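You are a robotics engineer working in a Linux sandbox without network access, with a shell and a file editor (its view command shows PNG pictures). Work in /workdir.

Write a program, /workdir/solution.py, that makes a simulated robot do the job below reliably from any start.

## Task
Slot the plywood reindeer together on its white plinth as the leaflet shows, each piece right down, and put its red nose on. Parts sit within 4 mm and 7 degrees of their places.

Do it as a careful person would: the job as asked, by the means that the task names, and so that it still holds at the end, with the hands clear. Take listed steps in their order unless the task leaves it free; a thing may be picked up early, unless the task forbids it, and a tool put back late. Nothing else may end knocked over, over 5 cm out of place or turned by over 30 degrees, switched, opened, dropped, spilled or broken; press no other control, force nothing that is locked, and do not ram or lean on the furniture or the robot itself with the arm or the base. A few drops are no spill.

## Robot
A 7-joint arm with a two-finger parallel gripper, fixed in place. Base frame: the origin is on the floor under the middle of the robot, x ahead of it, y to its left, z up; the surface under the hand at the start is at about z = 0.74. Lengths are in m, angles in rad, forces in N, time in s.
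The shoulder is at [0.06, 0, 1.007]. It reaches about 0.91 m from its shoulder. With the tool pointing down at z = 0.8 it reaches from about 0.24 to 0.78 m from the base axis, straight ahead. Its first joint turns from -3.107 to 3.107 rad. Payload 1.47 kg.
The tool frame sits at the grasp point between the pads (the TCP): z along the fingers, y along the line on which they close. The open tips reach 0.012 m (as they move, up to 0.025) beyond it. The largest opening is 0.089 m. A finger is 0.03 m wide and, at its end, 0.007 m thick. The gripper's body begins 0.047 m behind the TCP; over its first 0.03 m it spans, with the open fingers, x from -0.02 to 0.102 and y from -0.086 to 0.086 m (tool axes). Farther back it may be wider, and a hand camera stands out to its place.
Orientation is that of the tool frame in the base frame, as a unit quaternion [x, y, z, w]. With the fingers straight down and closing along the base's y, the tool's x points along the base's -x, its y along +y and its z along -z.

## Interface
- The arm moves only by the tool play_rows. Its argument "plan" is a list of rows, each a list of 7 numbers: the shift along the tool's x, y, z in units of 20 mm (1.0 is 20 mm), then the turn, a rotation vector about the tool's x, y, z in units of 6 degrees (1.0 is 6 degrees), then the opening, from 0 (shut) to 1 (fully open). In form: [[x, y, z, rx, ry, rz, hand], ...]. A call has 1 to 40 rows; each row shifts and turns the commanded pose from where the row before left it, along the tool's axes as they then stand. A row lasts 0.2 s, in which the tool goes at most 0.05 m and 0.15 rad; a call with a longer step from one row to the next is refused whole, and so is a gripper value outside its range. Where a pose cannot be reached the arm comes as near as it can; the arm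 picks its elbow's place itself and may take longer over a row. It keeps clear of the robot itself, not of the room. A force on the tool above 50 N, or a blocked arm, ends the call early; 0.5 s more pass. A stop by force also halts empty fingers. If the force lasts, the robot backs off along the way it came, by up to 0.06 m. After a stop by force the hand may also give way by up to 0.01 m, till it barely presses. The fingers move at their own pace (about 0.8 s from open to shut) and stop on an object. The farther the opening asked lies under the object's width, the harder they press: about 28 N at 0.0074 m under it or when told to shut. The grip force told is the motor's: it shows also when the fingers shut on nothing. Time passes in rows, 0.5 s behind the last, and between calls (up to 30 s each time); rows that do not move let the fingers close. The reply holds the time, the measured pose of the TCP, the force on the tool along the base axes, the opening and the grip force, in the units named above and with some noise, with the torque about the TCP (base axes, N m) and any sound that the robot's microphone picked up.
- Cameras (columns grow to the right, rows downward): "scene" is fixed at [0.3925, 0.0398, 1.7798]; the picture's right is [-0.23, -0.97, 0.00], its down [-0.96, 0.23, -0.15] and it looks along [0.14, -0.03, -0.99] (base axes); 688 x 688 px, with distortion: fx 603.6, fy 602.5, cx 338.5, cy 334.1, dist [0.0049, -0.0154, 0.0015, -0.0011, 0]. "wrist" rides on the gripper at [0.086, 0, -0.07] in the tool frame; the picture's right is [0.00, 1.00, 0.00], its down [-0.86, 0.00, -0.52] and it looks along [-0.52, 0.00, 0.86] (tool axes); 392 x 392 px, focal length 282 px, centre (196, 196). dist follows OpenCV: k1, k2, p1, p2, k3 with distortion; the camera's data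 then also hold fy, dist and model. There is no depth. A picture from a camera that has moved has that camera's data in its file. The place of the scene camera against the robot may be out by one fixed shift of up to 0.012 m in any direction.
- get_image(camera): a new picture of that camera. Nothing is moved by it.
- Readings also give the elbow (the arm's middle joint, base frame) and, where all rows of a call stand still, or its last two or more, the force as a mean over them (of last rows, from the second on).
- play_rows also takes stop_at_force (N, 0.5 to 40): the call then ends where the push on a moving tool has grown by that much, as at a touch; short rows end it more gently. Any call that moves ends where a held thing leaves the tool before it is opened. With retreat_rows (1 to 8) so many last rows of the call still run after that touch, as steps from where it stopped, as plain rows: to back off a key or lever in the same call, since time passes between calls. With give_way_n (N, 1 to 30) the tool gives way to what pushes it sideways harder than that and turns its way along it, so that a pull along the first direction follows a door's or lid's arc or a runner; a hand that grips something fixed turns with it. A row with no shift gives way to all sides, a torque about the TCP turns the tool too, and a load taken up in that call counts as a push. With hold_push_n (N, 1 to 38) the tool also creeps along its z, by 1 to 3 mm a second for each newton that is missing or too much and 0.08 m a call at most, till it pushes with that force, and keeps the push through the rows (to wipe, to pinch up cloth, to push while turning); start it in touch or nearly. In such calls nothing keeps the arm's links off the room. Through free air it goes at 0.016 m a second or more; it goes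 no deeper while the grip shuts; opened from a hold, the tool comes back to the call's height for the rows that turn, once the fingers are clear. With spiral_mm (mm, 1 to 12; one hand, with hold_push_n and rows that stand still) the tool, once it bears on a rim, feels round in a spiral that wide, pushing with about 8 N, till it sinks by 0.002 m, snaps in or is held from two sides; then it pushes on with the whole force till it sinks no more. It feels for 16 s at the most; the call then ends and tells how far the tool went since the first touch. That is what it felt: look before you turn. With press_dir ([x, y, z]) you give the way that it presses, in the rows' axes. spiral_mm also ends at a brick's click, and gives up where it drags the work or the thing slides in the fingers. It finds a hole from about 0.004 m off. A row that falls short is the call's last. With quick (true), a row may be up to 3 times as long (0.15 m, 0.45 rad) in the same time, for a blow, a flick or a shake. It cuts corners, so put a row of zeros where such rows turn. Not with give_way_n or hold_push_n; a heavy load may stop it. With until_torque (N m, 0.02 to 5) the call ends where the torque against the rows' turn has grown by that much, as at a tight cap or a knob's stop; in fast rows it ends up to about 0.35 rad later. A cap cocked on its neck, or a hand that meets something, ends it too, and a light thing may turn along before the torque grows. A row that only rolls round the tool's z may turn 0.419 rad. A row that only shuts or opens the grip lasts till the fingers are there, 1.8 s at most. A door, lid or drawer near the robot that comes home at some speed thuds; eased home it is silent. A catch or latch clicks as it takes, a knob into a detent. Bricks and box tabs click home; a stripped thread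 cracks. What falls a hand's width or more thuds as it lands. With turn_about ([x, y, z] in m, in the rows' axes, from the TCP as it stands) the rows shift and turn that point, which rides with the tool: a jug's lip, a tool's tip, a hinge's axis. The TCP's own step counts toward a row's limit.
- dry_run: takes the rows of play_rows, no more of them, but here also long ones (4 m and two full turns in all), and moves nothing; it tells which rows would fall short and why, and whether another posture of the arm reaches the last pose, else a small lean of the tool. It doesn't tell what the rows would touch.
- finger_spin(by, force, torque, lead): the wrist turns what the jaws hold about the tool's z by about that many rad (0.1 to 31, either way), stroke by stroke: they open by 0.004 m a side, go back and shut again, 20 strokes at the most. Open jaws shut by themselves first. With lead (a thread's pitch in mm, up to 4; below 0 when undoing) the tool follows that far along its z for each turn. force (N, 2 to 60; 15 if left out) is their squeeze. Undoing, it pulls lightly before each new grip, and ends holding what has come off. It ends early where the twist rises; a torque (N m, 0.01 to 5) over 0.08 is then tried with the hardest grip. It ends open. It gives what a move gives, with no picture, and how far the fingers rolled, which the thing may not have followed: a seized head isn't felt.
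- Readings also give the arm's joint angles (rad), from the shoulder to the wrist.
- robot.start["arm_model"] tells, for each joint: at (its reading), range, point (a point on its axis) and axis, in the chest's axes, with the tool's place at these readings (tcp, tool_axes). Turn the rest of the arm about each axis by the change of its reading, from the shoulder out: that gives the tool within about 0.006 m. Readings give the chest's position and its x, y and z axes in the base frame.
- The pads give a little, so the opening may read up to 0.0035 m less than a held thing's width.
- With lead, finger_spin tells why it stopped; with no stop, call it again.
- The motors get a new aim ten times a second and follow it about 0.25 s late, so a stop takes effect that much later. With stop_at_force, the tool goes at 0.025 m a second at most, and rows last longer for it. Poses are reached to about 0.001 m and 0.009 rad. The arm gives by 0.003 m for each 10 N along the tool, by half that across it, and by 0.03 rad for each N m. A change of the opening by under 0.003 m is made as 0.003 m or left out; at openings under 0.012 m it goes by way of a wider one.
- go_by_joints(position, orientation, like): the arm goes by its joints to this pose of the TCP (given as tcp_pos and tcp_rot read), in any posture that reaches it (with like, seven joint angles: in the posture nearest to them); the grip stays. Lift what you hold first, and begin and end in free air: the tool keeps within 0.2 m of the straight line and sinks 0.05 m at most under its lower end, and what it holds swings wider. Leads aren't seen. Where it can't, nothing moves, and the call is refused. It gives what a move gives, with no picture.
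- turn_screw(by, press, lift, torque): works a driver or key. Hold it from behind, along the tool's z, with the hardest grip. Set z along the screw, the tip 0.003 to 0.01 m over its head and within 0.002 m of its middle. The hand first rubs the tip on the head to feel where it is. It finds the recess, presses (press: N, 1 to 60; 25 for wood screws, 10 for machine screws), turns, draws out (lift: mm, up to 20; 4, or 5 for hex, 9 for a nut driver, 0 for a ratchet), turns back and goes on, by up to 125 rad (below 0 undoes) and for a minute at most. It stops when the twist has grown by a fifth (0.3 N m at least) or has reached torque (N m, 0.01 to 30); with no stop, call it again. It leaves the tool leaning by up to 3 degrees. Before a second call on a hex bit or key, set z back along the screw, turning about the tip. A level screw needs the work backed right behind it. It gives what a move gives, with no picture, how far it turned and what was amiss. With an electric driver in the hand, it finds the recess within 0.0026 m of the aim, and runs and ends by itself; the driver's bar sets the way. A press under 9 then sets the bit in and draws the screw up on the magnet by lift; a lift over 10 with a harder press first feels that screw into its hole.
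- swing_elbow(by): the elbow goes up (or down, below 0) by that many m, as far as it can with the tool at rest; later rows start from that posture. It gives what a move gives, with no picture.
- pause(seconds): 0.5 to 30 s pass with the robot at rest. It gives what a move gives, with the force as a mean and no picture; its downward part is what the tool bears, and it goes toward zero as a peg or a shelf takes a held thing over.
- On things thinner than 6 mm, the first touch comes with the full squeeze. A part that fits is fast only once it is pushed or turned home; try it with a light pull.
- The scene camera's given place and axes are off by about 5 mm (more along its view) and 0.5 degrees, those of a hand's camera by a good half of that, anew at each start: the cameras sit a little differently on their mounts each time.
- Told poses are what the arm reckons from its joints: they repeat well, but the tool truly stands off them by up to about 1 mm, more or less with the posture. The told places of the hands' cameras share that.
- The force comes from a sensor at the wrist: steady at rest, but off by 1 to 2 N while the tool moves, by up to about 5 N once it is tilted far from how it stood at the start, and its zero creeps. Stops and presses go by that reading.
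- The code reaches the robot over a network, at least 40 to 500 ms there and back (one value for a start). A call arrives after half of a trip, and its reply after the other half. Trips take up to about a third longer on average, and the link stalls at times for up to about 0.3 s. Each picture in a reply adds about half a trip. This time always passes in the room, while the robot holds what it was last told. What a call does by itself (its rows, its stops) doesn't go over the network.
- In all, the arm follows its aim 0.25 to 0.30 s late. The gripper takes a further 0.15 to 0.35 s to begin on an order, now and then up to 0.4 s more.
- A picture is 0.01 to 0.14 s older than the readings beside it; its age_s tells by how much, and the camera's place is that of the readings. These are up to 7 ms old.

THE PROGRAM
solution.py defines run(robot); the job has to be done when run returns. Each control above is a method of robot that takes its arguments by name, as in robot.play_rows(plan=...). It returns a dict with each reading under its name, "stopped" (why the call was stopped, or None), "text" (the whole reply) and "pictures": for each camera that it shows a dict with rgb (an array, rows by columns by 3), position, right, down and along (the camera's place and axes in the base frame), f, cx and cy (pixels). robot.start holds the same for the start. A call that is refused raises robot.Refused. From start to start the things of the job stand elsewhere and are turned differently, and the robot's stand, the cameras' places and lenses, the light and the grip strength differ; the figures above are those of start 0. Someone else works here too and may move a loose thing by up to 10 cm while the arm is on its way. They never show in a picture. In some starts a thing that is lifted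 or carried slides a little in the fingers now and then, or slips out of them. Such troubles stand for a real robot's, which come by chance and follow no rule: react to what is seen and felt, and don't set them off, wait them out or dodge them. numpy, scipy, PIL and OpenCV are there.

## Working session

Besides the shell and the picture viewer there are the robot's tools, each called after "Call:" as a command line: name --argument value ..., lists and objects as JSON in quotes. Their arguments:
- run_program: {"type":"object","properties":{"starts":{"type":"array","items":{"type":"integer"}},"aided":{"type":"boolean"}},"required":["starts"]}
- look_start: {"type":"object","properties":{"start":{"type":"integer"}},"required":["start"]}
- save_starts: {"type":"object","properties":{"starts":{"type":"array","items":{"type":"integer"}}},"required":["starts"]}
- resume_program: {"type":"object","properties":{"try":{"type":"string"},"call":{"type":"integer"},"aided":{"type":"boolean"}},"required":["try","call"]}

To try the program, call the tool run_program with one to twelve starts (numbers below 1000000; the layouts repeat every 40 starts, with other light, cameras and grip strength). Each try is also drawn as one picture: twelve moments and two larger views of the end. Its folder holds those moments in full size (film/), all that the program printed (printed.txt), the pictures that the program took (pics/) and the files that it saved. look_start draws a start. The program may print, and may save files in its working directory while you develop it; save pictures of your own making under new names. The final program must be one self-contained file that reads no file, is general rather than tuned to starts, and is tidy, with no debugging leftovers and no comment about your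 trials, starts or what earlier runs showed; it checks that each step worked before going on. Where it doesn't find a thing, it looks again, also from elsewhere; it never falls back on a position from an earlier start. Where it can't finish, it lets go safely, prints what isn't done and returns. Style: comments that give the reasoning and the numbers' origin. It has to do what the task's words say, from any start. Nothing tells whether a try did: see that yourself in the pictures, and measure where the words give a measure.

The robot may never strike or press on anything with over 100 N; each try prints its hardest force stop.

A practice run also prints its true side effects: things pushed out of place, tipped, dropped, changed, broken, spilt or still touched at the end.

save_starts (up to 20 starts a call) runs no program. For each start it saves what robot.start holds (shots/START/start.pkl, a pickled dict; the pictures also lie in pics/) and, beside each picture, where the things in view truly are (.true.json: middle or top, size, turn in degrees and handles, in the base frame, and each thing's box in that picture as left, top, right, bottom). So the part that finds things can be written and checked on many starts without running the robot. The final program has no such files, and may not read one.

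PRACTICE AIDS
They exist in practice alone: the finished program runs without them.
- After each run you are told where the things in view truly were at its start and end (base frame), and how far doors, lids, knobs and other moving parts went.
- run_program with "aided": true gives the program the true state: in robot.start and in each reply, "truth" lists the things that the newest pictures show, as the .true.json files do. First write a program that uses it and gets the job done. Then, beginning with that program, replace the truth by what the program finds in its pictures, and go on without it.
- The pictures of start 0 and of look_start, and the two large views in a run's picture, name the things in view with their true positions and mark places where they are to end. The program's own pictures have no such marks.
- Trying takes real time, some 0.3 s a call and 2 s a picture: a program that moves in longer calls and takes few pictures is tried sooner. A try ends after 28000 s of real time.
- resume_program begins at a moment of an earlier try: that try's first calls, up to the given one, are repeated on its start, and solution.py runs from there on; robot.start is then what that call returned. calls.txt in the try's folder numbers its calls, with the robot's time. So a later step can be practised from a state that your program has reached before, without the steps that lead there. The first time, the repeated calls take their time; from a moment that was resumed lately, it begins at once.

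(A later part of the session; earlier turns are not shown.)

```bash
cd /workdir && cat src/d_arm.py src/e_plan.py
```

```text
# --------------------------------------------------------------------------------------------------
# Moving
# --------------------------------------------------------------------------------------------------

OPEN = 88.8  # the widest opening
ELBOW_UP = [0, 0, 0, 1.8, 0, 1.35, 0]  # joint angles that leave the wrist most room to turn


class Setback(Exception):
    """A step did not work. The job goes on from a new look at things."""


class NoWay(Setback):
    """No clear way was found; the arm has not moved."""


def hand_pose(place, yaw, lean=0):
    """Fingers down; at yaw 180 they close along y and the camera is on the far side. A lean tips
    the hand toward the camera's side, which lowers the camera."""
    return pose(place, z=yaw, y=180 - lean)


def view_pose(target, distance, yaw, pitch):
    """The tool's pose when the camera looks at target, pitch degrees off straight down."""
    camera = pose(target, z=yaw, y=180 - pitch) @ pose((0, 0, -distance), z=90)
    return camera @ inv(MOUNT)


def swing_and_spin(T):
    """The tool's attitude as a swing away from straight down, and a spin about the upright that
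    is counted from 'camera away from the robot', where the last joint is in mid range."""
    swing = turn_between(-UP, T[..., :3, 2])
    x_axis = Rotation.from_rotvec(-swing, degrees=True).apply(T[..., :3, 0].copy())
    return swing, wrap(heading(x_axis) - heading(T[..., :3, 3]))


def between(a, b, step):
    """Poses from a (left out) to b, at most step mm and 7 degrees apart. The hand never spins
    through 'camera toward the robot', where the last joint has its ends."""
    ends = []
    for T in (a, b):
        swing, spin = swing_and_spin(T)
        ends.append(np.r_[T[:3, 3], swing, 180 + spin + heading(T[:3, 3])])
    change = ends[1] - ends[0]
    count = int(max(norm(change[:3]) / step, (norm(change[3:6]) + abs(change[6])) / 7)) + 1
    return [twisted(v[:6]) @ hand_pose((0, 0, 0), v[6]) for v in np.linspace(*ends, count + 1)[1:]]


class Arm:
    """The robot's calls, in millimetres and poses."""

    def __init__(self, robot):
        self.robot, self.reply = robot, robot.start
        self.shoulder = 1000 * np.add(robot.start["chest position"], robot.start["arm_model"]["point"][1])
        self.opening = OPEN  # as asked for

    @property
    def pose(self):
        T = pose(1000 * np.array(self.reply["tcp_pos"]))
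        T[:3, :3] = Rotation.from_quat(self.reply["tcp_rot"]).as_matrix()
        return T

    @property
    def width(self):
        return 1000 * self.reply["width"]

    def rows(self, path):
        poses = np.array([self.pose, *path])
        steps = twist_of(inv(poses[:-1]) @ poses[1:]) / [20, 20, 20, 6, 6, 6]
        return [[*map(float, step), float(self.opening / OPEN)] for step in steps]

    def can_follow(self, path):
        """Asks the robot whether all of the path is in reach; one call takes 40 rows."""
        path = [path[i] for i in np.unique(np.linspace(0, len(path) - 1, 40).round().astype(int))]
        try:
            return "every row is in reach" in self.robot.dry_run(plan=self.rows(path))["text"]
        except self.robot.Refused:
            return False

    def follow(self, path, touch=None):
        """Goes along the path and comes to rest. With touch (N) it goes slowly and stops at that
        force; gives whether it did."""
        rows = self.rows([*path, path[-1], path[-1]])
        guard = {"stop_at_force": touch} if touch else {}
        for first in range(0, len(rows), 40):
            self.reply = self.robot.play_rows(plan=rows[first:first + 40], **guard)
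            stopped = self.reply["stopped"]
            if stopped and touch and "left the tool" not in stopped:
                return True
            if stopped:
                raise Setback(stopped)
        if norm(self.pose[:3, 3] - path[-1][:3, 3]) > 12:
            raise Setback("the arm fell short of its goal")
        return False

    def straight(self, goal, step=15, touch=None):
        return self.follow(between(self.pose, goal, step), touch)

    def grip(self, opening):
        self.opening = min(opening, OPEN)
        self.reply = self.robot.play_rows(plan=[[0, 0, 0, 0, 0, 0, float(self.opening / OPEN)]])

    def unfold(self, goal):
        """Goes to goal by the joints, into the elbow-up posture."""
        turn = Rotation.from_matrix(goal[:3, :3]).as_quat()
        self.reply = self.robot.go_by_joints(
            position=(goal[:3, 3] / 1000).tolist(), orientation=turn.tolist(), like=ELBOW_UP)

    def picture(self):
        raw = self.robot.get_image(camera="wrist")["pictures"]["wrist"]
        return Picture(raw, self.pose[:3, 3], self.width)


# --------------------------------------------------------------------------------------------------
# Planning: where the hand has room, how to take a piece, and where to put it
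# --------------------------------------------------------------------------------------------------

# The hand behind the fingers, as boxes in the tool frame: palm, body, a block opposite the camera,
# the camera, its bracket, and the wrist. Measured in scene pictures, with 3 mm added all round.
HAND = np.array([((-25, 25), (-53, 53), (-90, -46)), ((-40, 40), (-53, 53), (-163, -87)),
                 ((-61, -27), (-23, 23), (-138, -82)), ((69, 120), (-20, 20), (-108, -65)),
                 ((34, 93), (-9, 9), (-143, -82)), ((-51, 51), (-51, 51), (-293, -157))])
GAP = 9.0  # how much wider than a piece the fingers open
STANDOFF = 40.0  # the straight way to and from a grip
LIFT = 25.0  # the straight way up from where a piece lies; rails and pegs are 12 mm high at most
HOVER = 15.0  # how far over the mouth of its slot a piece is measured and aimed

Grip = namedtuple("Grip", "pose width cost")  # the tool's pose in the piece's frame
Transfer = namedtuple("Transfer", "grip target seats")  # target: the piece's pose at the end


def hand_limits(opening, margin, sweep=0.0):
    """Lower and upper corners of the hand's boxes, grown by margin and drawn out backward by sweep."""
    limits = np.vstack([finger_limits(opening), HAND]) + [-margin, margin]
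    return limits[..., 0] - [0, 0, sweep], limits[..., 1]


def any_inside(points, low, high):
    near = points[((points > low.min(0)) & (points < high.max(0))).all(1)][:, None]
    return ((near > low) & (near < high)).all(2).any()


def pinch(width, lean, depth):
    """The tool's pose for a pinch at the origin of a frame whose z points down and whose y is the
    closing line. The pads' lowest corner is depth under the origin, and the strip of the pads that
    is level with the origin is centred on it."""
    pad = apply(pose(y=-lean), lattice(np.linspace(-15, 15, 31), [0], np.linspace(-25, 0, 26)))
    down = depth - pad[:, 2].max()
    middle = pad[abs(pad[:, 2] + down) < 3, 0].mean()
    return pose((-middle, 0, down), y=-lean) @ pose((0, 0, -fingertip(width)))


# Near the table the hand can lean 60 degrees with the camera on top, and 30 with it underneath.
LEANS = (0, -15, 15, -22, 22, -30, 30, -45, -60)


def plate_grips(piece):
    """Grips by the faces, from any side; and by the edges, which can turn a lying piece upright."""
    grips = []
    for rank, (x, z) in enumerate(FACE_HOLDS[piece.kind]):
        for turn, yaw in lattice(np.arange(-180, 180, 10), (0, 180)):
            # Turned about a point of the pads, 10 mm behind the tips.
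            T = pose((x, 0, z + 10), y=turn) @ hand_pose((0, 0, fingertip(PLY) - 10), yaw)
            grips.append(Grip(T, PLY, 6 * rank))
    for rank, (x, z, direction, width) in enumerate(EDGE_HOLDS[piece.kind]):
        # The tips stop 1.5 or 3 mm short of the far face, which may lie on the table.
        pinches = [(pinch(width, lean, PLY / 2 - short), 8 * short) for lean in LEANS for short in (1.5, 3)]
        for face, flip, shift in lattice((-90, 90), (0, 180), (0, -4, 4, -8, 8)):
            frame = pose((x, 0, z), y=-direction, x=face, z=90 + flip) @ pose((shift, 0, 0))
            grips += [Grip(frame @ T, width, 40 + 10 * rank + 2 * abs(shift) + cost) for T, cost in pinches]
    return grips


def ball_grips(piece):
    """Grips from all round, but for those that would put a pad on the flat."""
    width, grips = 2 * NOSE.radius, []
    pinches = [(pinch(width, lean, depth), 6 * (7 - depth)) for lean in LEANS for depth in (7, 4.5)]
    for yaw, shift in lattice(np.arange(0, 360, 15), (0, -6, 6)):
        frame = inv(piece.pose) @ hand_pose(piece.place, yaw) @ pose((shift, 0, 0))
        if abs(frame[2, 1]) < 0.65:  # the flat spans 36 degrees round the axis; this keeps 13 off it
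            grips += [Grip(frame @ T, width, 3 * abs(shift) + cost) for T, cost in pinches]
    return grips


class Space:
    """The free space among the known things, with one of them left out."""

    def __init__(self, things, board, shoulder, without=None):
        cloud = np.vstack([apply(thing.pose, thing.skin) for thing in things
                           if thing.pose is not None and thing is not without])
        self.cloud = cloud[np.argsort(cloud[:, 2])]
        self.tree = cKDTree(self.cloud, balanced_tree=False, compact_nodes=False)
        self.board, self.shoulder = board.pose, shoulder
        self.table = board.pose[2, 3] - BOARD_THICKNESS

    def posture(self, T):
        """With the elbow up: the elbow, the wrist joint, how much reach is left, and the wrist's
        bend and roll. From the arm's model: the links are 298 and 351 mm long, the forearm's axis
        is 12.75 degrees off its link, and the wrist joint is 247 behind and 76 beside the TCP."""
        def across(v, axis):
            return unit(v - dot(v, axis)[..., None] * axis)

        z = T[..., :3, 2]
        point = T[..., :3, 3] - 247 * z - self.shoulder
        forearm = unit(unit(point) - 0.5 * UP)
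        for _ in range(3):
            wrist = point - 76 * across(forearm, z)
            span = norm(wrist, axis=-1, keepdims=True)
            line, above = unit(wrist), across(UP, unit(wrist))
            angle = np.arccos(np.clip((351 ** 2 + span ** 2 - 298 ** 2) / (2 * 351 * span), -1, 1))
            forearm = np.cos(angle + 0.2225) * line - np.sin(angle + 0.2225) * above
        elbow = wrist + 351 * (np.sin(angle) * above - np.cos(angle) * line)
        roll = angle_between(across(z, forearm), -across(line + above, forearm))
        return elbow + self.shoulder, wrist + self.shoulder, 649 - span[..., 0], angle_between(forearm, z), roll

    def strain(self, T):
        """How awkward a pose is, in degrees of lean; infinite where the arm should not go. A wrist
        that is nearly straight, or rolled far, would have to spin fast for a small move."""
        _, _, reach, bend, roll = self.posture(T)
        swing, spin = swing_and_spin(T)
        lean = norm(swing, axis=-1)
        cost = (0.6 * lean + 45 * ramp(reach, 32, 6) + 50 * ramp(bend, 32, 10) + 40 * ramp(roll, 80, 125)
                + 0.05 * abs(spin) + 40 * ramp(abs(spin), 120, 160))
        return np.where((reach > 6) & (bend > 10) & (roll < 125) & (abs(spin) < 160) & (lean < 95), cost, np.inf)

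    def clear(self, T, opening, margin, sweep=0.0):
        """Whether hand and forearm stay margin away from everything, and within the table's ends,
        which lie 660 mm either side of the board's middle with a wall behind one of them."""
        low, high = hand_limits(opening, margin, sweep)
        corners = apply(T, np.where(lattice(*[(0, 1)] * 3)[:, None], high, low).reshape(-1, 3))
        lowest = corners[:, 2].min()
        if lowest < self.table or abs(apply(inv(self.board), corners)[:, 0]).max() > 640:
            return False
        points = self.cloud[np.searchsorted(self.cloud[:, 2], lowest):]
        if any_inside(apply(inv(T), points), low, high):
            return False
        # The wrist joint's housing is up to 75 mm thick from its middle, the forearm less.
        elbow, wrist, *_ = self.posture(T)
        gaps, _ = self.tree.query(np.linspace(wrist, elbow, 7)[:5], distance_upper_bound=90)
        return gaps.min() > 75 + margin

    def load_clear(self, points, margin):
        """Whether the points of a carried piece stay margin away from everything."""
        if margin <= 0:
            return True
        gaps, _ = self.tree.query(points, distance_upper_bound=margin)
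        return np.isinf(gaps).all() and points[:, 2].min() > self.table + margin

    def within_reach(self, T):
        """The pose, drawn in toward the shoulder as far as is needed."""
        while self.posture(T)[2] < 15:
            T = pose(10 * unit(self.shoulder - T[:3, 3]) * [1, 1, 0]) @ T
        return T

    def gate(self, T, opening):
        """The pose drawn back along the fingers till the hand is 8 mm clear of everything, or as
        far as it has room to. Between there and T the hand moves straight and slowly."""
        for back in range(10, 160, 10):
            farther = T @ pose((0, 0, -10))
            if back > STANDOFF and (self.clear(T, opening, 8) or not self.clear(farther, opening, 0)):
                break
            if self.posture(farther)[2] < 3:
                break
            T = farther
        return T

    def route(self, start, goal, opening, load=None):
        """The lowest way, up, across and down, that keeps 25 mm from everything once it is away
        from its ends, or less if it must; None if there is none. load: a held piece's points in
        the tool frame."""
        def passable(T):
            away = min(norm(T[:3, 3] - start[:3, 3]) - 6, norm(T[:3, 3] - goal[:3, 3]))
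            margin = np.clip(0.5 * away, -3, most)
            return (self.posture(T)[2] > 2 and self.clear(T, opening, margin)
                    and (load is None or self.load_clear(apply(T, load), margin)))

        def free(a, b):
            path = between(a, b, 12)  # tried in a scattered order, which finds a hindrance sooner
            return all(passable(path[i]) for i in np.argsort(np.arange(len(path)) % 5, kind="stable"))

        def corner(end, height):
            """Straight over an end if that can be reached from it, else off to one side."""
            slants = np.array([(0, 0, 1), (0, -0.4, 1), (0, 0.4, 1), (-0.4, 0, 1), (0.4, 0, 1)])
            corners = (self.within_reach(pose(slant * (height - end[2, 3])) @ end) for slant in slants)
            return next((T for T in corners if free(end, T)), None)

        def through(*stops):
            """Each leg ends with two rows at rest, or the lagging arm would cut the corner."""
            step = 1.5 * most + 5 if load is None else most + 5
            return [T for a, b in zip(stops, stops[1:]) for T in (*between(a, b, step), b, b)][:-2]

        top = max(start[2, 3], goal[2, 3])
        for most in (25, 12, 5, 2):
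            if free(start, goal):
                return through(start, goal)
            for height in np.arange(top, max(top + 1, self.table + 400), 30):
                a, b = corner(start, height), corner(goal, height)
                if a is not None and b is not None and free(a, b):
                    return through(start, a, b, goal)
        return None


class Planner:
    """Lists ways to move one piece nearer to its seat, the best first."""

    def __init__(self, piece, space):
        self.piece, self.space = piece, space
        self.grips = plate_grips(piece) if piece.flat else ball_grips(piece)
        self.seats = piece.parent.pose @ piece.seat @ piece.twins
        self.fits, self.takes = {}, {}

    def sorted_grips(self, grips, *places):
        """(cost, grip, places) for all picks of one pose from each stack of places, by rising cost."""
        poses, costs = np.array([g.pose for g in grips]), np.array([g.cost for g in grips], float)
        for stack in places:
            strains = self.space.strain((stack[None] @ poses[:, None]).reshape(-1, 4, 4))
            costs = costs[..., None] + strains.reshape(len(grips), *[1] * (costs.ndim - 1), -1)
        for flat in np.argsort(costs, None)[:np.isfinite(costs).sum()]:
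            index, *picks = np.unravel_index(flat, costs.shape)
            if self.fits_hand(grips[index]):
                yield costs.flat[flat], grips[index], *(stack[pick] for stack, pick in zip(places, picks))

    def fits_hand(self, grip):
        """Whether the open hand gets round the piece without touching it."""
        if id(grip) not in self.fits:
            points = apply(inv(grip.pose), self.piece.skin)
            self.fits[id(grip)] = not any_inside(points, *hand_limits(grip.width + GAP, 1.0, STANDOFF))
        return self.fits[id(grip)]

    def can_take(self, grip, place):
        """Whether the hand has room to come in, close, and lift the piece from place."""
        key, T, clear = (id(grip), place.tobytes()), place @ grip.pose, self.space.clear
        if key not in self.takes:
            self.takes[key] = (clear(T, grip.width, 0.6) and clear(T, grip.width + GAP, 0.6, STANDOFF)
                               and clear(raised(T, LIFT), grip.width, 1.0)
                               and self.space.strain(T @ pose((0, 0, -STANDOFF))) < np.inf)
        return self.takes[key]

    def shortfall(self, grip, target, seats):
        """How far over target the hand must let go to have room; None if that is too far. In a
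        slot, the piece slides the rest of the way if it is 9 mm in; elsewhere it may drop 8 mm."""
        def has_room(height):
            T = raised(target @ grip.pose, height)
            return clear(T, grip.width, margin) and clear(T, grip.width + GAP, margin, STANDOFF)

        clear, margin = self.space.clear, 1.2 if seats else 0.6
        most, top = (self.piece.travel - 9, self.piece.travel + HOVER) if seats else (8, LIFT)
        above = [raised(target @ grip.pose, height) for height in spaced(most, top, 12)]
        if not (has_room(most) and self.space.strain(above[-1]) < np.inf
                and all(clear(T, grip.width, margin) for T in above)):
            return None
        return next(height for height in spaced(0, most, 2) if has_room(height))

    def spots(self):
        """Places on the bare table before the board, the nearest first."""
        spots = apply(self.space.board, lattice((-300, -150, 0, 150, 300), [-235], [-BOARD_THICKNESS]))
        return spots[np.argsort(norm(spots - self.piece.place, axis=1))]

    def resting(self, turns, spot):
        """Poses of the piece with these attitudes, resting on the table at spot."""
        poses = turns.copy()
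        poses[:, :3, 3] = 0
        poses[:, :3, 3] = spot - apply(poses, self.piece.middle) * [1, 1, 0]
        poses[:, 2, 3] -= apply(poses, self.piece.skin)[..., 2].min(1) - spot[2]
        return poses

    def transfers(self):
        here = self.piece.pose[None]
        # The nose goes onto its peg only from an upright stand, where its axis is known exactly.
        if self.piece.flat or angle_between(here[0, :3, 2], UP) < 10:
            yield from self.ways_to_seat(here)
        takes = list(islice((grip for _, grip, _ in self.sorted_grips(self.grips, here)
                             if self.can_take(grip, here[0])), 150))
        if takes:
            yield from self.ways_to_lay_out(takes) if self.piece.flat else self.ways_to_right(takes)
            yield from self.ways_to_set_down(takes, here[0])

    def ways_to_seat(self, here):
        """Each millimetre that the piece is left to slide by itself counts as 2 degrees of lean."""
        found = []
        for cost, grip, place, seat in self.sorted_grips(self.grips, here, self.seats):
            short = self.shortfall(grip, seat, True) if self.can_take(grip, place) else None
            if short is not None:
                found.append((cost + 1.2 * short, Transfer(grip, seat, True)))
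                found.sort(key=lambda way: way[0])
            while found and found[0][0] <= cost:
                yield found.pop(0)[1]
        yield from (transfer for _, transfer in found)

    def ways_to_lay_out(self, takes):
        """A plate is laid flat in the open, turned so that it can go to its seat from there."""
        seating = list(islice((grip for _, grip, seat in self.sorted_grips(self.grips, self.seats)
                               if grip.width > PLY and self.shortfall(grip, seat, True) is not None), 30))
        turns = np.array([pose(z=yaw, x=face) for yaw in range(0, 360, 15) for face in (-90, 90)])
        rests = np.vstack([self.resting(turns, spot) for spot in self.spots()])
        tried = set()
        for _, onward, rest in self.sorted_grips(seating, rests) if seating else ():
            if rest.tobytes() not in tried and self.can_take(onward, rest):
                tried.add(rest.tobytes())
                yield from islice(self.ways_to_rest(takes, rest[None]), 2)

    def ways_to_right(self, takes):
        """The nose is set down as near upright as the hand can turn it: within 25 degrees it
        rights itself, else the next transfer goes on from where it settles."""
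        options = []
        for grip, lean in ((grip, lean) for grip in takes for lean in LEANS):
            tilt = angle_between((hand_pose((0, 0, 0), 0, lean) @ inv(grip.pose))[:3, 2], UP)
            options.append((3 * max(tilt, 6) + 0.4 * abs(lean) + grip.cost, grip, lean))
        for _, grip, lean in sorted(options, key=lambda option: option[0])[:60]:
            turns = np.array([hand_pose((0, 0, 0), yaw, lean) @ inv(grip.pose) for yaw in range(0, 360, 30)])
            rests = np.vstack([self.resting(turns, spot) for spot in self.spots()])
            yield from islice(self.ways_to_rest([grip], rests), 1)

    def ways_to_set_down(self, grips, place):
        """The piece is moved into the open as it is, to settle there as it will."""
        turns = np.array([pose(z=yaw) @ place for yaw in range(0, 360, 45)])
        for spot in self.spots():
            yield from self.ways_to_rest(grips[:20], self.resting(turns, spot))

    def ways_to_rest(self, grips, rests):
        for _, grip, rest in self.sorted_grips(grips, rests):
            points = apply(raised(rest, 12), self.piece.skin)
            if self.shortfall(grip, rest, False) is not None and self.space.load_clear(points, 10):
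                yield Transfer(grip, rest, False)
```

```bash
cd /workdir && cat src/f_job.py; cat harness.py mk.py ed.py lg.sh
```

```text
# --------------------------------------------------------------------------------------------------
# The job
# --------------------------------------------------------------------------------------------------

TABLE = 740.0  # roughly, as the task gives it; the board's height is measured
SURE = 0.55  # the share of edges that agree is 0.7 to 0.95 for a right pose, under 0.45 for a wrong one
TOUCH = 4.0  # N: twice the force reading's error while the tool moves
# Slots are about 1 mm wider than the ply, so a piece that misses is tried again in steps of 0.7 mm.
RETRIES = 0.7 * np.array([(0, 0), (0, 0), (1, 0), (-1, 0), (0, 1), (0, -1), (2, 0), (-2, 0), (0, 2), (0, -2)])


class GiveUp(Exception):
    """The job cannot be finished."""


class Job:
    def __init__(self, robot):
        self.arm = Arm(robot)
        self.board, self.plinth, self.pieces = make_kit()
        self.eyes = Eyes(self.board, [self.plinth, *self.pieces])
        self.seated = []

    def space(self, without=None):
        return Space([self.board, *self.eyes.things], self.board, self.arm.shoulder, without)

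    @property
    def held(self):
        return next((piece for piece in self.pieces if piece.held), None)

    def go(self, goal):
        """Goes round everything to goal, with the fingers as they are and whatever they hold."""
        piece = self.held
        load = apply(piece.pose, piece.skin) if piece else None
        path = self.space(piece).route(self.arm.pose, goal, self.arm.width, load)
        if path is None:
            raise NoWay("there is no clear way")
        self.arm.follow(path)

    def look_from(self, view):
        """The fingers open wide, to be out of the picture's middle."""
        self.go(view)
        if self.arm.opening < OPEN:
            self.arm.grip(OPEN)
        return self.arm.picture()

    # Looking --------------------------------------------------------------------------------------

    def survey(self, again):
        """Pictures of the whole work place from 460 mm up. The camera zigzags, since from places
        in one line a plate can look edge on in all pictures. A second survey is taken from other
        places, and at a slant, to see what the first had hidden."""
        middle = np.array([600.0, 0, TABLE]) if self.board.pose is None else self.board.pose[:3, 3]
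        ys = np.linspace(-375, 375, 6) * (1 if self.arm.pose[1, 3] < middle[1] else -1)
        pictures = []
        for index, y in enumerate(ys):
            near = (index + again) % 2
            target = (min(middle[0], 640) - (130 if near else 10), middle[1] + y, TABLE)
            view = view_pose(target, 460, 180 + 30 * np.sign(y) * (again > 0), 15 * near * (again > 0))
            if self.board.pose is None:
                self.arm.straight(view, 40)
                pictures.append(self.arm.picture())
            else:
                pictures.append(self.look_from(self.space().within_reach(view)))
        return pictures

    def look_at(self, thing, count):
        """Pictures from count places that show much of the thing and lie well apart."""
        space, points, areas = self.space(), *thing.patches
        points, areas = apply(thing.pose, points), areas @ thing.pose[:3, :3].T
        distance = 125 + 1.1 * thing.shapes[0].radius
        views = np.array([view_pose(thing.place, distance + farther, yaw, pitch) for farther in (0, 70)
                          for yaw in range(0, 360, 30) for pitch in (5, 25, 40, 55)])
        strains = space.strain(views)
        usable = [i for i in np.flatnonzero(strains < np.inf)
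                  if all(space.clear(views[i], opening, 20) for opening in (OPEN, 0))]
        views, eyes = views[usable], apply(views[usable], self.eyes.mount[:3, 3])
        shown = np.array([np.maximum(dot(areas, unit(eye - points)), 0)
                          @ ~self.eyes.hidden(view, points + 1.5 * unit(areas), self.eyes.others(thing))
                          / norm(eye - thing.place) for view, eye in zip(views, eyes)])
        worth = np.sqrt(shown / shown.max(initial=1e-9)) - 0.003 * strains[usable]
        pictures = []
        while len(pictures) < count and (worth > 0).any():
            turns = abs(swing_and_spin(views)[1] - swing_and_spin(self.arm.pose)[1])
            best = np.where(worth > 0, worth * (1 - 0.002 * turns), -1).argmax()
            try:
                pictures.append(self.look_from(views[best]))
            except NoWay:
                worth[best] = 0
                continue
            worth = worth * ramp(angle_between(eyes - thing.place, eyes[best] - thing.place), 10, 60)
        return pictures

    def places(self, around=None):
        """Where a piece's middle may be: all over the table within reach, or near a given point."""
        table = self.board.pose[2, 3] - BOARD_THICKNESS
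        places = lattice(np.arange(220, 900, 7), np.arange(-700, 700, 7), table + np.arange(5, 250, 7))
        x, y, _ = apply(inv(self.board.pose), places).T
        keep = (abs(x) < 650) & ((y < 165) | (abs(x) > 310))
        # Only the reindeer stands higher than the tallest piece.
        keep &= (places[:, 2] < table + 130) | (norm((places - self.plinth.place)[:, :2], axis=1) < 150)
        return places[keep if around is None else keep & (norm(places - around, axis=1) < 130)]

    def find_pieces(self, pictures):
        """Searches for all pieces whose pose is not known: the largest first, since a small one
        would also fit on a large one of its colour."""
        places = self.places()
        for piece in sorted(self.pieces, key=lambda piece: -len(piece.skin)):
            if piece.pose is None:
                lots = self.eyes.guesses(piece, pictures, places)
                if self.eyes.search(piece, pictures, lots) < SURE:
                    piece.pose = None

    def get_bearings(self):
        """Calibrates the camera, and finds the board, the plinth and the pieces."""
        eyes, board, plinth = self.eyes, self.board, self.plinth
        self.arm.unfold(hand_pose((480, 0, TABLE + 360), 180))
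        pictures = []
        for again in range(3):
            board.pose = None
            pictures += self.survey(again)
            calibrated = eyes.calibrate(pictures) > SURE
            eyes.find_slab(board, pictures, TABLE + BOARD_THICKNESS)
            eyes.balance_white(pictures)
            eyes.find_slab(plinth, pictures, TABLE + BOARD_THICKNESS + PLINTH_HEIGHT)
            if eyes.fit([plinth], pictures, [5, 5, 10, 0.03, 0.03, 2], (8, 4, 2)) > SURE and calibrated:
                break
        else:
            raise GiveUp("the plinth was not found")
        board.pose[2, 3] = plinth.pose[2, 3] - PLINTH_HEIGHT
        eyes.fit([board], pictures, [5, 5, 0.01, 0.01, 0.01, 2], (8, 4, 2))
        leaflet = make_leaflet()
        leaflet.pose = board.pose
        eyes.things.append(leaflet)
        self.find_pieces(pictures)
        racks = make_racks(board, plinth, self.pieces)
        racks.pose = board.pose
        eyes.things.append(racks)

    def measure_reindeer(self, pictures):
        """Fits what is built so far, as one; then the body alone, which has play on the legs."""
        self.eyes.fit([self.plinth, *self.seated], pictures, [1, 1, 0.7, 0.1, 0.1, 0.3], (4, 2))
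        for body in (piece for piece in self.seated if piece.kind == "body"):
            self.eyes.fit([body], pictures, [0.7, 0.5, 0.3, 0.5, 0.2, 0.5], (3, 2))

    def measure(self, piece, pictures):
        """Whether the piece is in the pictures, about where it was thought to be."""
        if norm((piece.place - self.plinth.place)[:2]) < 150:
            self.measure_reindeer(pictures)
        turn = 3 if piece.flat else 0.01
        return self.eyes.fit([piece], pictures, [3, 3, 3, turn, turn, turn], (8, 4, 2), pose(piece.place)) > SURE

    def locate(self, piece):
        """Measures the piece from close by. If it is not there, looks round it, and then all over."""
        surveys = 0
        for _ in range(7):
            if piece.pose is None and surveys < 3:
                self.find_pieces(self.survey(surveys))
                surveys += 1
            if piece.pose is None:
                continue
            pictures, expected = self.look_at(piece, 2), piece.place
            if self.measure(piece, pictures):
                return
            lots = self.eyes.guesses(piece, pictures, self.places(expected))
            if self.eyes.search(piece, pictures, lots) < SURE:
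                piece.pose = None
        raise GiveUp(f"the {piece.name} could not be found")

    def is_seated(self, piece):
        """Right down (1.5 mm), and within well under the 4 mm and 7 degrees that the task allows."""
        error = inv(piece.parent.pose @ piece.seat @ piece.twins) @ piece.pose
        shift = apply(error, piece.middle) - piece.middle
        turn = norm(twist_of(error)[:, 3:], axis=1) * piece.flat
        return ((norm(shift, axis=1) < 3) & (shift[:, 2] < 1.5) & (turn < 5)).any()

    def measure_in_hand(self, piece, picture):
        """A piece may slide down between the pads: finds how far, then fits its edges."""
        down = -picture.tool[2, :3] * [1, 0, 1]
        slides = np.arange(0, 45.0, 0.5)
        poses = twisted(np.outer(slides, [*unit(down), 0, 0, 0])) @ piece.pose
        scores = self.eyes.overlap(piece, poses, [picture], [self.eyes.evidence(piece, picture)])
        results = []
        for piece.pose in (poses[0], poses[scores.argmax()]):
            turn = np.array([0.4, 1.0, 0.4]) * (1 if piece.flat else 0.01)
            agreement = self.eyes.fit([piece], [picture], [0.7, 0.5, 1.0, *turn], about=pose((0, 0, 15)))
            results.append((agreement, piece.pose))
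        agreement, piece.pose = max(results, key=lambda result: result[0])
        return agreement

    # Handling -------------------------------------------------------------------------------------

    def choose(self, piece):
        """The best transfer for which there is a clear way that the arm can follow."""
        space, planner = self.space(), Planner(piece, self.space(piece))
        for transfer in islice(planner.transfers(), 25):
            grip, start = transfer.grip, piece.pose @ transfer.grip.pose
            lifted, end = raised(start, LIFT), transfer.target @ grip.pose
            there = space.route(self.arm.pose, space.gate(start, grip.width + GAP), grip.width + GAP)
            onward = there and planner.space.route(lifted, raised(end, self.hover(piece, transfer)),
                                                   grip.width, apply(inv(grip.pose), piece.skin))
            if onward and self.arm.can_follow([*there, start, start, *onward, end]):
                return transfer
        raise Setback("there is no room to take it")

    @staticmethod
    def hover(piece, transfer):
        return piece.travel + HOVER if transfer.seats else LIFT

    def take(self, piece, grip):
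        arm = self.arm
        arm.grip(grip.width + GAP)
        gate = inv(piece.pose) @ self.space().gate(piece.pose @ grip.pose, arm.opening)
        self.go(piece.pose @ gate)
        # The arm's own error changes with its posture, so the last look is taken from here.
        turn = 0.5 if piece.flat else 0.01
        if self.eyes.fit([piece], [arm.picture()], [0.7, 0.7, 0.4, turn, turn, turn], (4, 2), pose(piece.place)) < 0.35:
            raise Setback("it is no longer where it was")
        goal = piece.pose @ grip.pose
        arm.straight(piece.pose @ gate)
        if arm.straight(goal, 5, touch=1.5 * TOUCH):
            raise Setback("the fingers met something on their way in")
        arm.grip(0)
        if abs(arm.width - grip.width) > (2 if grip.width == PLY else 7):
            raise Setback(f"the fingers closed to {arm.width:.0f} mm, not {grip.width:.0f}")
        piece.pose, piece.held = inv(goal) @ piece.pose, True
        arm.straight(raised(arm.pose, LIFT), 8)

    def insert(self, piece, transfer):
        """Lowers the piece into its slot, gently; after a miss it looks and tries again."""
        arm, twin = self.arm, inv(piece.parent.pose @ piece.seat) @ transfer.target
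        for offset in RETRIES:
            picture = arm.picture()
            self.measure_in_hand(piece, picture)
            self.measure_reindeer([picture])
            seat = piece.parent.pose @ pose((*offset, 0)) @ piece.seat @ twin
            grip = Grip(inv(piece.pose), arm.width, 0)
            short = Planner(piece, self.space(piece)).shortfall(grip, seat, True)
            if short is None:
                raise Setback("it has moved too far in the fingers")
            goal = seat @ grip.pose
            if not arm.straight(raised(goal, piece.travel + 5), 5, touch=TOUCH):
                arm.straight(raised(goal, short or -1.5), 3, touch=TOUCH)
            if arm.pose[2, 3] - goal[2, 3] < piece.travel - 6:
                return self.release(piece, seat)
            arm.straight(raised(goal, piece.travel + HOVER), 5)
        raise Setback("it does not go into its slot")

    def set_down(self, piece, transfer):
        arm = self.arm
        self.measure_in_hand(piece, arm.picture())
        goal = transfer.target @ transfer.grip.pose
        short = Planner(piece, self.space(piece)).shortfall(transfer.grip, transfer.target, False) or 0
        arm.straight(raised(goal, short - 0.3), 4, touch=TOUCH)
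        self.release(piece, raised(arm.pose @ piece.pose, -short))

    def release(self, piece, place):
        self.arm.grip(self.arm.width + GAP)
        piece.pose, piece.held = place, False
        self.arm.straight(self.space().gate(self.arm.pose, self.arm.opening), 10)

    def transfer(self, piece):
        transfer = self.choose(piece)
        self.take(piece, transfer.grip)
        self.measure_in_hand(piece, self.arm.picture())
        self.go(raised(transfer.target @ inv(piece.pose), self.hover(piece, transfer)))
        (self.insert if transfer.seats else self.set_down)(piece, transfer)

    def free_hand(self):
        """After a setback: sets down what the fingers still hold, and backs off."""
        arm, piece = self.arm, self.held
        if piece and arm.width > 4:
            grip = Grip(inv(piece.pose), arm.width, 0)
            planner = Planner(piece, self.space(piece))
            for transfer in islice(planner.ways_to_set_down([grip], arm.pose @ piece.pose), 5):
                self.go(raised(transfer.target @ grip.pose, LIFT))
                return self.set_down(piece, transfer)
        if piece:
            piece.pose, piece.held = None, False
        elif arm.opening == 0:
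            arm.grip(arm.width + GAP)
        arm.straight(arm.pose @ pose((0, 0, -STANDOFF / 2)), 10)

    def assemble(self):
        for piece in self.pieces:
            for _ in range(10):
                try:
                    self.locate(piece)
                    if self.is_seated(piece):
                        break
                    self.transfer(piece)
                except Setback as setback:
                    print(f"{piece.name}: {setback}")
                    self.free_hand()
            else:
                raise GiveUp(f"the {piece.name} could not be put on")
            self.seated.append(piece)


def run(robot):
    job = Job(robot)
    try:
        job.get_bearings()
        job.assemble()
    except GiveUp as reason:
        print("Not done:", reason)


# ================================ development harness (not part of the final program) ================
import pickle, time, traceback, functools
np.set_printoptions(precision=1, suppress=True, linewidth=200)
_S = {'job': None, 'robot': None, 'pics': [], 'depth': 0, 'truth': None, 'log': None, 'calls': 0}
def _say(*a):
    print(f"{_S['job'].arm.reply['t'] if _S['job'] else 0:6.1f} c{_S['calls']:<3d}" + ' ' * _S['depth'], *a, file=_S['log'], flush=True)
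def _things(t): return t['things'] if isinstance(t, dict) else t
class _Proxy:
    def __init__(s, r): s._r = r
    def __getattr__(s, k):
        v = getattr(s._r, k)
        if not callable(v) or isinstance(v, type): return v
        def f(**kw):
            out = v(**kw); _S['calls'] += 1
            if k == 'get_image': _S['raw'] = out
            if k in ('play_rows', 'go_by_joints', 'swing_elbow'): _S.setdefault('joints', []).append([_S['calls'], out['t'], *out['joint angles'], *out['tcp_pos'], *out['elbow']])
            if any('out of reach' in x for x in out): _say('!short', [out[x] for x in out if 'out of reach' in x][0][:150])
            if out.get('truth') is not None and k == 'get_image': _S['truth'] = _things(out['truth'])
            if out.get('stopped'): _say('!stopped', out['stopped'][:90], np.array(out['ft_force']))
            if 'sound' in out['text'].lower() or 'heard' in out['text'].lower(): _say('!sound', [l for l in out['text'].split('\n') if 'sound' in l.lower() or 'heard' in l.lower()])
            if k == 'dry_run' and 'every row' not in out['text']: _say('!dry', out['text'][:300].replace('\n', ' '))
            return out
        return f
def _state():
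    j = _S['job']
    return dict(things={t.name: (None if t.pose is None else t.pose.copy(), t.held) for t in [j.board, *j.eyes.things]}, mount=j.eyes.mount.copy(), white=j.eyes.white.copy(), seated=[p.name for p in j.seated],
                racks=next((t.solids for t in j.eyes.things if t.name == 'racks'), None) and [(b.loops[0], b.half * 2, b.frame) for b in next(t.solids for t in j.eyes.things if t.name == 'racks')])
_picture = Arm.picture
def _pic(self):
    p = _picture(self); raw = dict(_S['raw']['pictures']['wrist']); raw['png'] = cv2.imencode('.png', raw.pop('rgb'))[1].tobytes()
    p.index = len(_S['pics'])
    _S['pics'].append(dict(raw=raw, tool=self.pose, width=self.width, truth=_S['truth'], state=_state(), call=_S['calls']))
    return p
Arm.picture = _pic
def _d(T):
    sw, sp = swing_and_spin(T); return f"{T[:3,3]} spin{sp:.0f} lean{norm(sw):.0f}"
def _where(t):
    if t.pose is None: return f'{t.name}: ?'
    T = t.pose_at(_S['job'].arm.pose); c = apply(T, (t.skin.min(0) + t.skin.max(0)) / 2)
    s = f"{t.name}{'*' * t.held}: {c} yaw{heading(T[:3,0]):.1f} tilt{angle_between(T[:3,2], UP):.1f}"
    tr = [x for x in _S['truth'] or [] if t.name.split()[-1] in x['name'].split()[-1]]
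    if tr:
        x = min(tr, key=lambda x: norm(np.array(x['centre']) * 1000 - c)); s += f" err{c - np.array(x['centre']) * 1000} T:yaw{x.get('yaw')} tilt{x.get('tilt')}"
    return s
def _fmt(a):
    if isinstance(a, Thing): return a.name
    if isinstance(a, Picture): return f'#{a.index}'
    if isinstance(a, Transfer): return f"<{'SEAT' if a.seats else 'REST'} {_fmt(a.grip)} to {_d(a.target @ a.grip.pose)}>"
    if isinstance(a, Grip): return f"grip(w{a.width:.0f} c{a.cost:.0f} tip{apply(a.pose, [0, 0, fingertip(a.width)])} z{(10 * a.pose[:3,2]).round()})"
    if isinstance(a, np.ndarray): return _d(a) if a.shape == (4, 4) else str(a) if a.size < 8 else f'arr{a.shape}'
    if isinstance(a, (list, tuple)): return '[' + ' '.join(map(_fmt, a)) + ']' if len(a) < 20 else f'list{len(a)}'
    if isinstance(a, float): return f'{a:.2f}'
    return str(a)
def _trace(cls, name, enter=True, after=None, args=None):
    if not hasattr(cls, name): return
    f = getattr(cls, name)
    @functools.wraps(f)
    def g(self, *a, **k):
        head = name + '(' + ', '.join(map(_fmt, a[:args])) + ''.join(f', {x}={_fmt(y)}' for x, y in k.items() if x != 'about') + ')'
        if enter: _say(head)
        _S['depth'] += 1; t0 = time.process_time()
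        try: out = f(self, *a, **k)
        except Exception as e:
            _S['depth'] -= 1; _say(name if enter else head, 'RAISED', repr(e)); raise
        _S['depth'] -= 1; dt = time.process_time() - t0
        if out is not None or not enter or after: _say(name if enter else head, '->', _fmt(out), f'({dt:.1f}s)' if dt > 1 else '', after(self, *a) if after else '')
        return out
    setattr(cls, name, g)
for n in ('survey', 'get_bearings', 'take', 'insert', 'set_down', 'release', 'free_hand', 'find_pieces', 'press', 'check', 'push'): _trace(Job, n)
for n in ('choose', 'is_seated', 'look_at'): _trace(Job, n, False)
_trace(Job, 'locate', after=lambda s, p, *a: _where(p))
_trace(Job, 'measure_in_hand', False, after=lambda s, p, *a: f"{twist_of(inv(p.pose))} {_where(p)}")
_trace(Eyes, 'search', False, after=lambda s, p, *a: _where(p), args=2)
_trace(Arm, 'grip', False, after=lambda s, *a: f'{s.width:.1f}')
_fit = Eyes.fit
def _fit2(self, group, pictures, sigma, *a, **k):
    import sys
    before = [t.pose for t in group]; out = _fit(self, group, pictures, sigma, *a, **k)
    if sys._getframe(1).f_code.co_name != 'search':
        t = group[0]; m = twist_of(inv(before[0]) @ t.pose); m[:3] = apply(t.pose, t.middle) - apply(before[0], t.middle)
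        _say(f"fit {t.name}{'+' * (len(group) - 1)} {_fmt(pictures)} {out:.2f} moved{m}")
    return out
Eyes.fit = _fit2
_follow = Arm.follow
def _follow2(self, path, touch=None, *a, **k):
    out = _follow(self, path, touch, *a, **k)
    if touch: _say('guarded', out, 'off', self.pose[:3, 3] - path[-1][:3, 3], np.array(self.reply['ft_force']))
    return out
Arm.follow = _follow2
_init = Job.__init__
def _init2(self, robot):
    _init(self, robot); _S['job'] = self
Job.__init__ = _init2
_run = run
def run(robot):
    _S['log'] = open('log.txt', 'w'); _S['robot'] = robot; t0 = time.process_time()
    try: _run(_Proxy(robot))
    except Exception:
        _say(traceback.format_exc()); print(traceback.format_exc()[-600:])
    finally:
        _say('END cpu', round(time.process_time() - t0)); 
        pickle.dump(dict(pics=_S['pics'], final=_state(), joints=np.array(_S.get('joints', [])), shoulder=_S['job'].arm.shoulder), open('rec.pkl', 'wb'))
import sys
PARTS=['a_geom','b_kit','c_vision','d_arm','e_plan','f_job']
s=''.join(open(f'/workdir/src/{p}.py').read() for p in PARTS)
for extra in sys.argv[1:]: s+=open(extra).read()
compile(s,'solution.py','exec'); open('/workdir/solution.py','w').write(s)
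def sub(f,a,b):
    f=f if '/' in f or f.endswith('.py') else f'src/{f}.py'
    s=open(f).read(); assert s.count(a)==1,(f,s.count(a),a); open(f,'w').write(s.replace(a,b))
def between_marks(f,a,b,new):
    f=f if '/' in f or f.endswith('.py') else f'src/{f}.py'
    s=open(f).read(); assert s.count(a)==1,(f,s.count(a),a); i=s.index(a); j=s.index(b,i) if b else len(s); open(f,'w').write(s[:i]+new+s[j:])
#!/bin/bash
# lg.sh run from to : compact log
awk -v a=${2:-0} -v b=${3:-99999} '$1+0>=a && $1+0<=b' runs/$1/log.txt | grep -v -E "is_seated.*False|grip\(.*None  (1[78]|9\.2|8\.8|88)|locate\(|look_at|take\(|insert\(|release\(" | sed -e 's/stopped in row/row/; s/; the commanded.*\[/ [/; s/  */ /g' | cut -c1-${4:-190}
```

```bash
cd /workdir && cat dev.py v.py t19.py fake.py; ls; ls runs; cat ex7.py | head -80
```

```text
import pickle,glob,re,sys,time,os
def source(parts):
    s=''.join(open(f'/workdir/src/{p}.py').read() for p in parts)
    return s
PARTS=['a_geom','b_kit','c_vision','d_arm','e_plan','f_job']
open('/workdir/all_.py','w').write(source(PARTS))
exec(compile(source(PARTS),'/workdir/all_.py','exec'))
np.set_printoptions(precision=2,suppress=True,linewidth=170)
def pic(f):
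    d=pickle.load(open(f,'rb')); p=Picture(d['pictures']['wrist'],np.array(d['tcp_pos'])*1000,d['width']*1000); p.d=d; p.name=os.path.basename(f); return p
def overlay(E,p,things,sc=3,reach=2):
    im=cv2.resize((255*(p.rgb/255)**0.8).astype(np.uint8),None,fx=sc,fy=sc,interpolation=cv2.INTER_CUBIC)
    for t in things:
        if t.pose is None or not t.shapes: continue
        pts,px,n,rim=E.visible_edges(t,p)
        if not len(pts): continue
        off,tr=E.find_edges(p,t.colour,px,n,rim,reach)
        for q,o,w,r in zip(px,off,tr,rim):
            c=((0,255,0) if r else (0,255,255)) if (abs(o)<1 and w>(0.2 if r else 0.1)) else ((255,0,255) if r else (0,0,255))
            cv2.circle(im,tuple(np.round(((q+0.5)*sc-0.5)*16).astype(int)),12 if sc>1.5 else 4,c,-1,cv2.LINE_AA,4)
    im=np.ascontiguousarray(im[::-1,::-1]); cv2.putText(im,getattr(p,'name',''),(4,14),0,0.5,(255,255,0)); return im
def sheet(ims,cols,f='m.png'):
    h=max(i.shape[0] for i in ims); w=max(i.shape[1] for i in ims)
    W=np.zeros((h*((len(ims)+cols-1)//cols),w*cols,3),np.uint8)
    for k,i in enumerate(ims): W[k//cols*h:k//cols*h+i.shape[0],k%cols*w:k%cols*w+i.shape[1]]=i
    cv2.imwrite(f,W[...,::-1])
def rect(E,p,T,ur,vr,sc=6,y=0,gamma=0.7,step=10):
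    U,V=np.meshgrid(np.arange(ur[0],ur[1],1/sc),np.arange(vr[1],vr[0],-1/sc))
    X=apply(T,np.stack([U,0*U+y,V],-1).reshape(-1,3)); q=E.project(p,X).reshape(*U.shape,2)
    im=np.clip(read(p.rgb,q,cv2.INTER_CUBIC),0,255)
    from vis0 import grid
    return grid(im,ur,vr,sc,step,gamma)

class Rec:
    """Replay of a harness recording: r=Rec('020_start4'); p=r.pic(i); j=r.world(i)"""
    def __init__(s,name):
        d=pickle.load(open(f'/workdir/runs/{name}/rec.pkl','rb')); s.pics=d['pics']; s.final=d['final']; s.shoulder=d['shoulder']; s.name=name
    def pic(s,i):
        e=s.pics[i]; raw=dict(e['raw']); raw['rgb']=cv2.imdecode(np.frombuffer(raw['png'],np.uint8),1)
        p=Picture(raw,e['tool'][:3,3],e['width']); p.name=f'#{i}'; p.index=i; p.truth=e['truth']; return p
    def world(s,i):
        st=s.pics[i]['state'] if i<len(s.pics) else s.final; e=s.pics[min(i,len(s.pics)-1)]
        class A(Arm):
            def __init__(a): a.shoulder=s.shoulder; a.opening=e['width']
            pose=e['tool']; width=e['width']
            def can_follow(a,path): return True
        j=Job.__new__(Job); real=globals()['Arm']; globals()['Arm']=lambda r:A()
        try: j.__init__(None)
        finally: globals()['Arm']=real
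        if 'leaflet' in st['things']: j.eyes.things.append(make_leaflet())
        if st['racks']: j.eyes.things.append(Thing('racks','board',[],[Prism(o,t,f) for o,t,f in st['racks']]))
        for t in [j.board,*j.eyes.things]: t.pose,t.held=st['things'][t.name]
        j.eyes.mount=st['mount']; j.eyes.white=st['white']; j.by={t.name:t for t in [j.board,*j.eyes.things]}
        j.seated=[j.by[n] for n in st['seated']]
        return j
    def view(s,i,after=None,names=None,sc=1.5):
        j=s.world(i+1 if after is None else after); p=s.pic(i)
        return overlay(j.eyes,p,[t for t in j.eyes.things if names is None or t.name in names],sc)
from dev import *
r=Rec(sys.argv[1]); cols=int(sys.argv[2]); sc=float(sys.argv[3]); ims=[]
for a in sys.argv[4:]:
    i,_,k=a.partition(':'); ims.append(r.view(int(i),int(k) if k.isdigit() else None,[] if k=='-' else None,sc))
sheet(ims,cols)
from dev import *
# slide measure on recorded pairs: reference = first in-hand picture
for n in sys.argv[1:]:
    r=Rec(n); ref=None
    for i,e in enumerate(r.pics):
        held=[k for k,(T,h) in e['state']['things'].items() if h]
        if not held: ref=None; continue
        def tru(i):
            x=[x for x in r.pics[i]['truth'] or [] if held[0].split()[-1] in x['name'].split()[-1]]
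            if not x: return np.full(3,np.nan),np.nan
            x=min(x,key=lambda x:norm(np.array(x['centre'])*1000-r.pics[i]['tool'][:3,3])); return apply(inv(r.pics[i]['tool']),np.array(x['centre'])*1000),x.get('tilt')
        if ref is None: ref=i; cnt=0; continue
        cnt+=1
        if cnt>2 and cnt%5: continue
        j=r.world(ref); pc=j.held; t0=time.time()
        M=j.eyes.find_slide(pc,r.pic(ref),r.pic(i)); c=apply(pc.pose,(pc.skin.min(0)+pc.skin.max(0))/2)
        print(n,held[0][:6],ref,i,'est',(apply(M,c)-c)[::2].round(1),twist_of(M)[4].round(),'true',(tru(i)[0]-tru(ref)[0])[::2].round(),tru(ref)[1],tru(i)[1],np.array(j.eyes.dbg),f'{time.time()-t0:.1f}s')
from dev import *
def world(px,py,upto):
    board,plinth,pieces=make_kit()
    X=lambda x,y,z=0,h=749:pose((px+x,py+y,h),z=z)
    board.pose=X(55,0,-90); plinth.pose=X(0,0,-90,775)
    for p,T in zip(pieces,(X(-15,265),X(-15,325),X(115,274.5,-90),X(-15,-255),X(-15,-320),X(-15,-190),X(105,-225,0,757))): p.pose=T
    racks=make_racks(board,plinth,pieces); lf=make_leaflet(); racks.pose=lf.pose=board.pose
    for p in pieces[:upto]: p.pose=p.parent.pose@p.seat
    return board,plinth,pieces,[board,plinth,*pieces,racks,lf]
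SH=np.array([60.,0,1007])
def desc(T):
    sw,sp=swing_and_spin(T); z=T[:3,2]
    return f"tcp{T[:3,3].round()} spin{sp:.0f} lean{norm(sw):.0f}{'v' if T[2,0]<-.05 else '^'} to{heading(z):.0f}"
def tell(piece,tr,pl):
    g=tr.grip; a=piece.pose@g.pose; b=tr.target@g.pose; sp=pl.space
    po=lambda T:tuple(int(x) for x in sp.posture(T)[2:])
    return f"{'SEAT' if tr.seats else 'rest'} w{g.width} c{g.cost:.0f} tip{apply(g.pose,[0,0,fingertip(g.width)]).round()} | {desc(a)} {po(a)} -> {desc(b)} {po(b)} short {pl.shortfall(g,tr.target,tr.seats)} tilt{angle_between(tr.target[:3,2],UP):.0f}"
if __name__=='__main__':
  for px,py in ((582,-90),(582,10),(582,110),(632,60)):
    for k in range(7):
        board,plinth,pieces,things=world(px,py,k); p=pieces[k]; t0=time.time()
        pl=Planner(p,Space(things,board,SH,p)); tr=next(pl.transfers(),None); t1=time.time()
        g=tr.grip
        path=pl.space.route(raised(p.pose@g.pose,LIFT),raised(tr.target@g.pose,p.travel+HOVER),g.width,apply(inv(g.pose),p.skin))
        print(p.name,tell(p,tr,pl),round(t1-t0,1),path and (len(path),int(max(T[2,3] for T in path))),round(time.time()-t1,1))
all_.py
asm4.py
bundle.py
dev.py
diag.py
ed.py
ex1.py
ex2.py
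ex3.py
ex4.py
ex5.py
ex6.py
ex7.py
ex_asm.py
fake.py
harness.py
lg.sh
lib.py
m.png
m1.png
mk.py
mont.py
pics
refine.py
refined.pkl
runs
shots
show.py
solution.py
src
src_bak1
src_old
start0
t1.py
t10.py
t11.py
t12.py
t13.py
t14.py
t15.py
t16.py
t17.py
t18.py
t19.py
t2.py
t2b.py
t3.py
t4.py
t5.py
t6.py
t7.py
t8.py
t9.py
tab.py
v.py
vis0.py
002_start1
004_start0
005_start0
006_start0
007_start0
008_start0
009_start0
010_start0
011_start0
012_start0
013_start0
014_start0
014_start1
014_start2
014_start3
015_start10
015_start11
015_start12
015_start4
015_start5
015_start7
015_start8
015_start9
016_start4
017_start4
018_start4
019_start0
019_start1
019_start13
019_start14
019_start17
019_start3
019_start6
019_start9
020_start4
021_start0
021_start1
021_start2
021_start21
021_start3
021_start8
022_start3
023_start21
023_start3
024_start4
025_start4
026_start4
027_start4
028_start4
def run(robot):
    np.set_printoptions(precision=1, suppress=True, linewidth=200)
    arm = Arm.__new__(Arm); arm.robot = robot; arm.reply = robot.start; arm.opening = 0
    H = arm.pose; DEPTH = __DEPTH__; NAME = __NAME__
    def truth():
        t = robot.get_image(camera='wrist')['truth']; t = t['things'] if isinstance(t, dict) else t
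        return ' '.join(f"{x['name'][-3:]}{np.array(x['centre'])*1000} {x.get('tilt')}" for x in t if any(n in x['name'] for n in NAME) and norm(np.array(x['centre'][:2])*1000-H[:2,3])<150)
    print(truth())
    left = lambda: arm.pose[2, 3] - H[2, 3] + DEPTH
    for mode in __MODES__:
        for off in __OFFS__:
            S = pose((*off, 0)) @ H
            arm.straight(S, 5)
            goal = raised(S, -DEPTH - 1.5)
            arm.straight(goal, 3, touch=4); first = left(); t0 = arm.reply['t']; note = ''
            down = (-arm.pose[2, :3]).tolist()
            if first > 2:
                if mode[0] == 'spiral':
                    r = arm.reply = robot.play_rows(plan=[[0] * 7] * 3, hold_push_n=mode[1], spiral_mm=mode[2], press_dir=down)
                    note = (r['stopped'] or '')[18:70] + str([v for k, v in r.items() if 'spiral' in k or 'felt' in k])
                else:
                    note = []
                    for k in range(1, 20):
                        xy = 0.55 * np.sqrt(k) * np.array([np.cos(2.4 * k), np.sin(2.4 * k)])
                        T = pose((*xy, arm.pose[2, 3] - S[2, 3])) @ S
                        r = arm.reply = robot.play_rows(plan=arm.rows([T] * 3), hold_push_n=mode[1], press_dir=down)
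                        note.append(round(left(), 1))
                        if left() < first - 5 or left() < 2: break
                    note = ' '.join(map(str, note))
            print(mode, off, f'first {first:.1f} left {left():.1f} t {arm.reply["t"]-t0:.0f}', arm.pose[:2, 3] - H[:2, 3], np.array(arm.reply['ft_force']), truth(), note)
            arm.straight(raised(arm.pose, H[2, 3] - arm.pose[2, 3]), 5)
    arm.straight(H, 5); print(truth())
```

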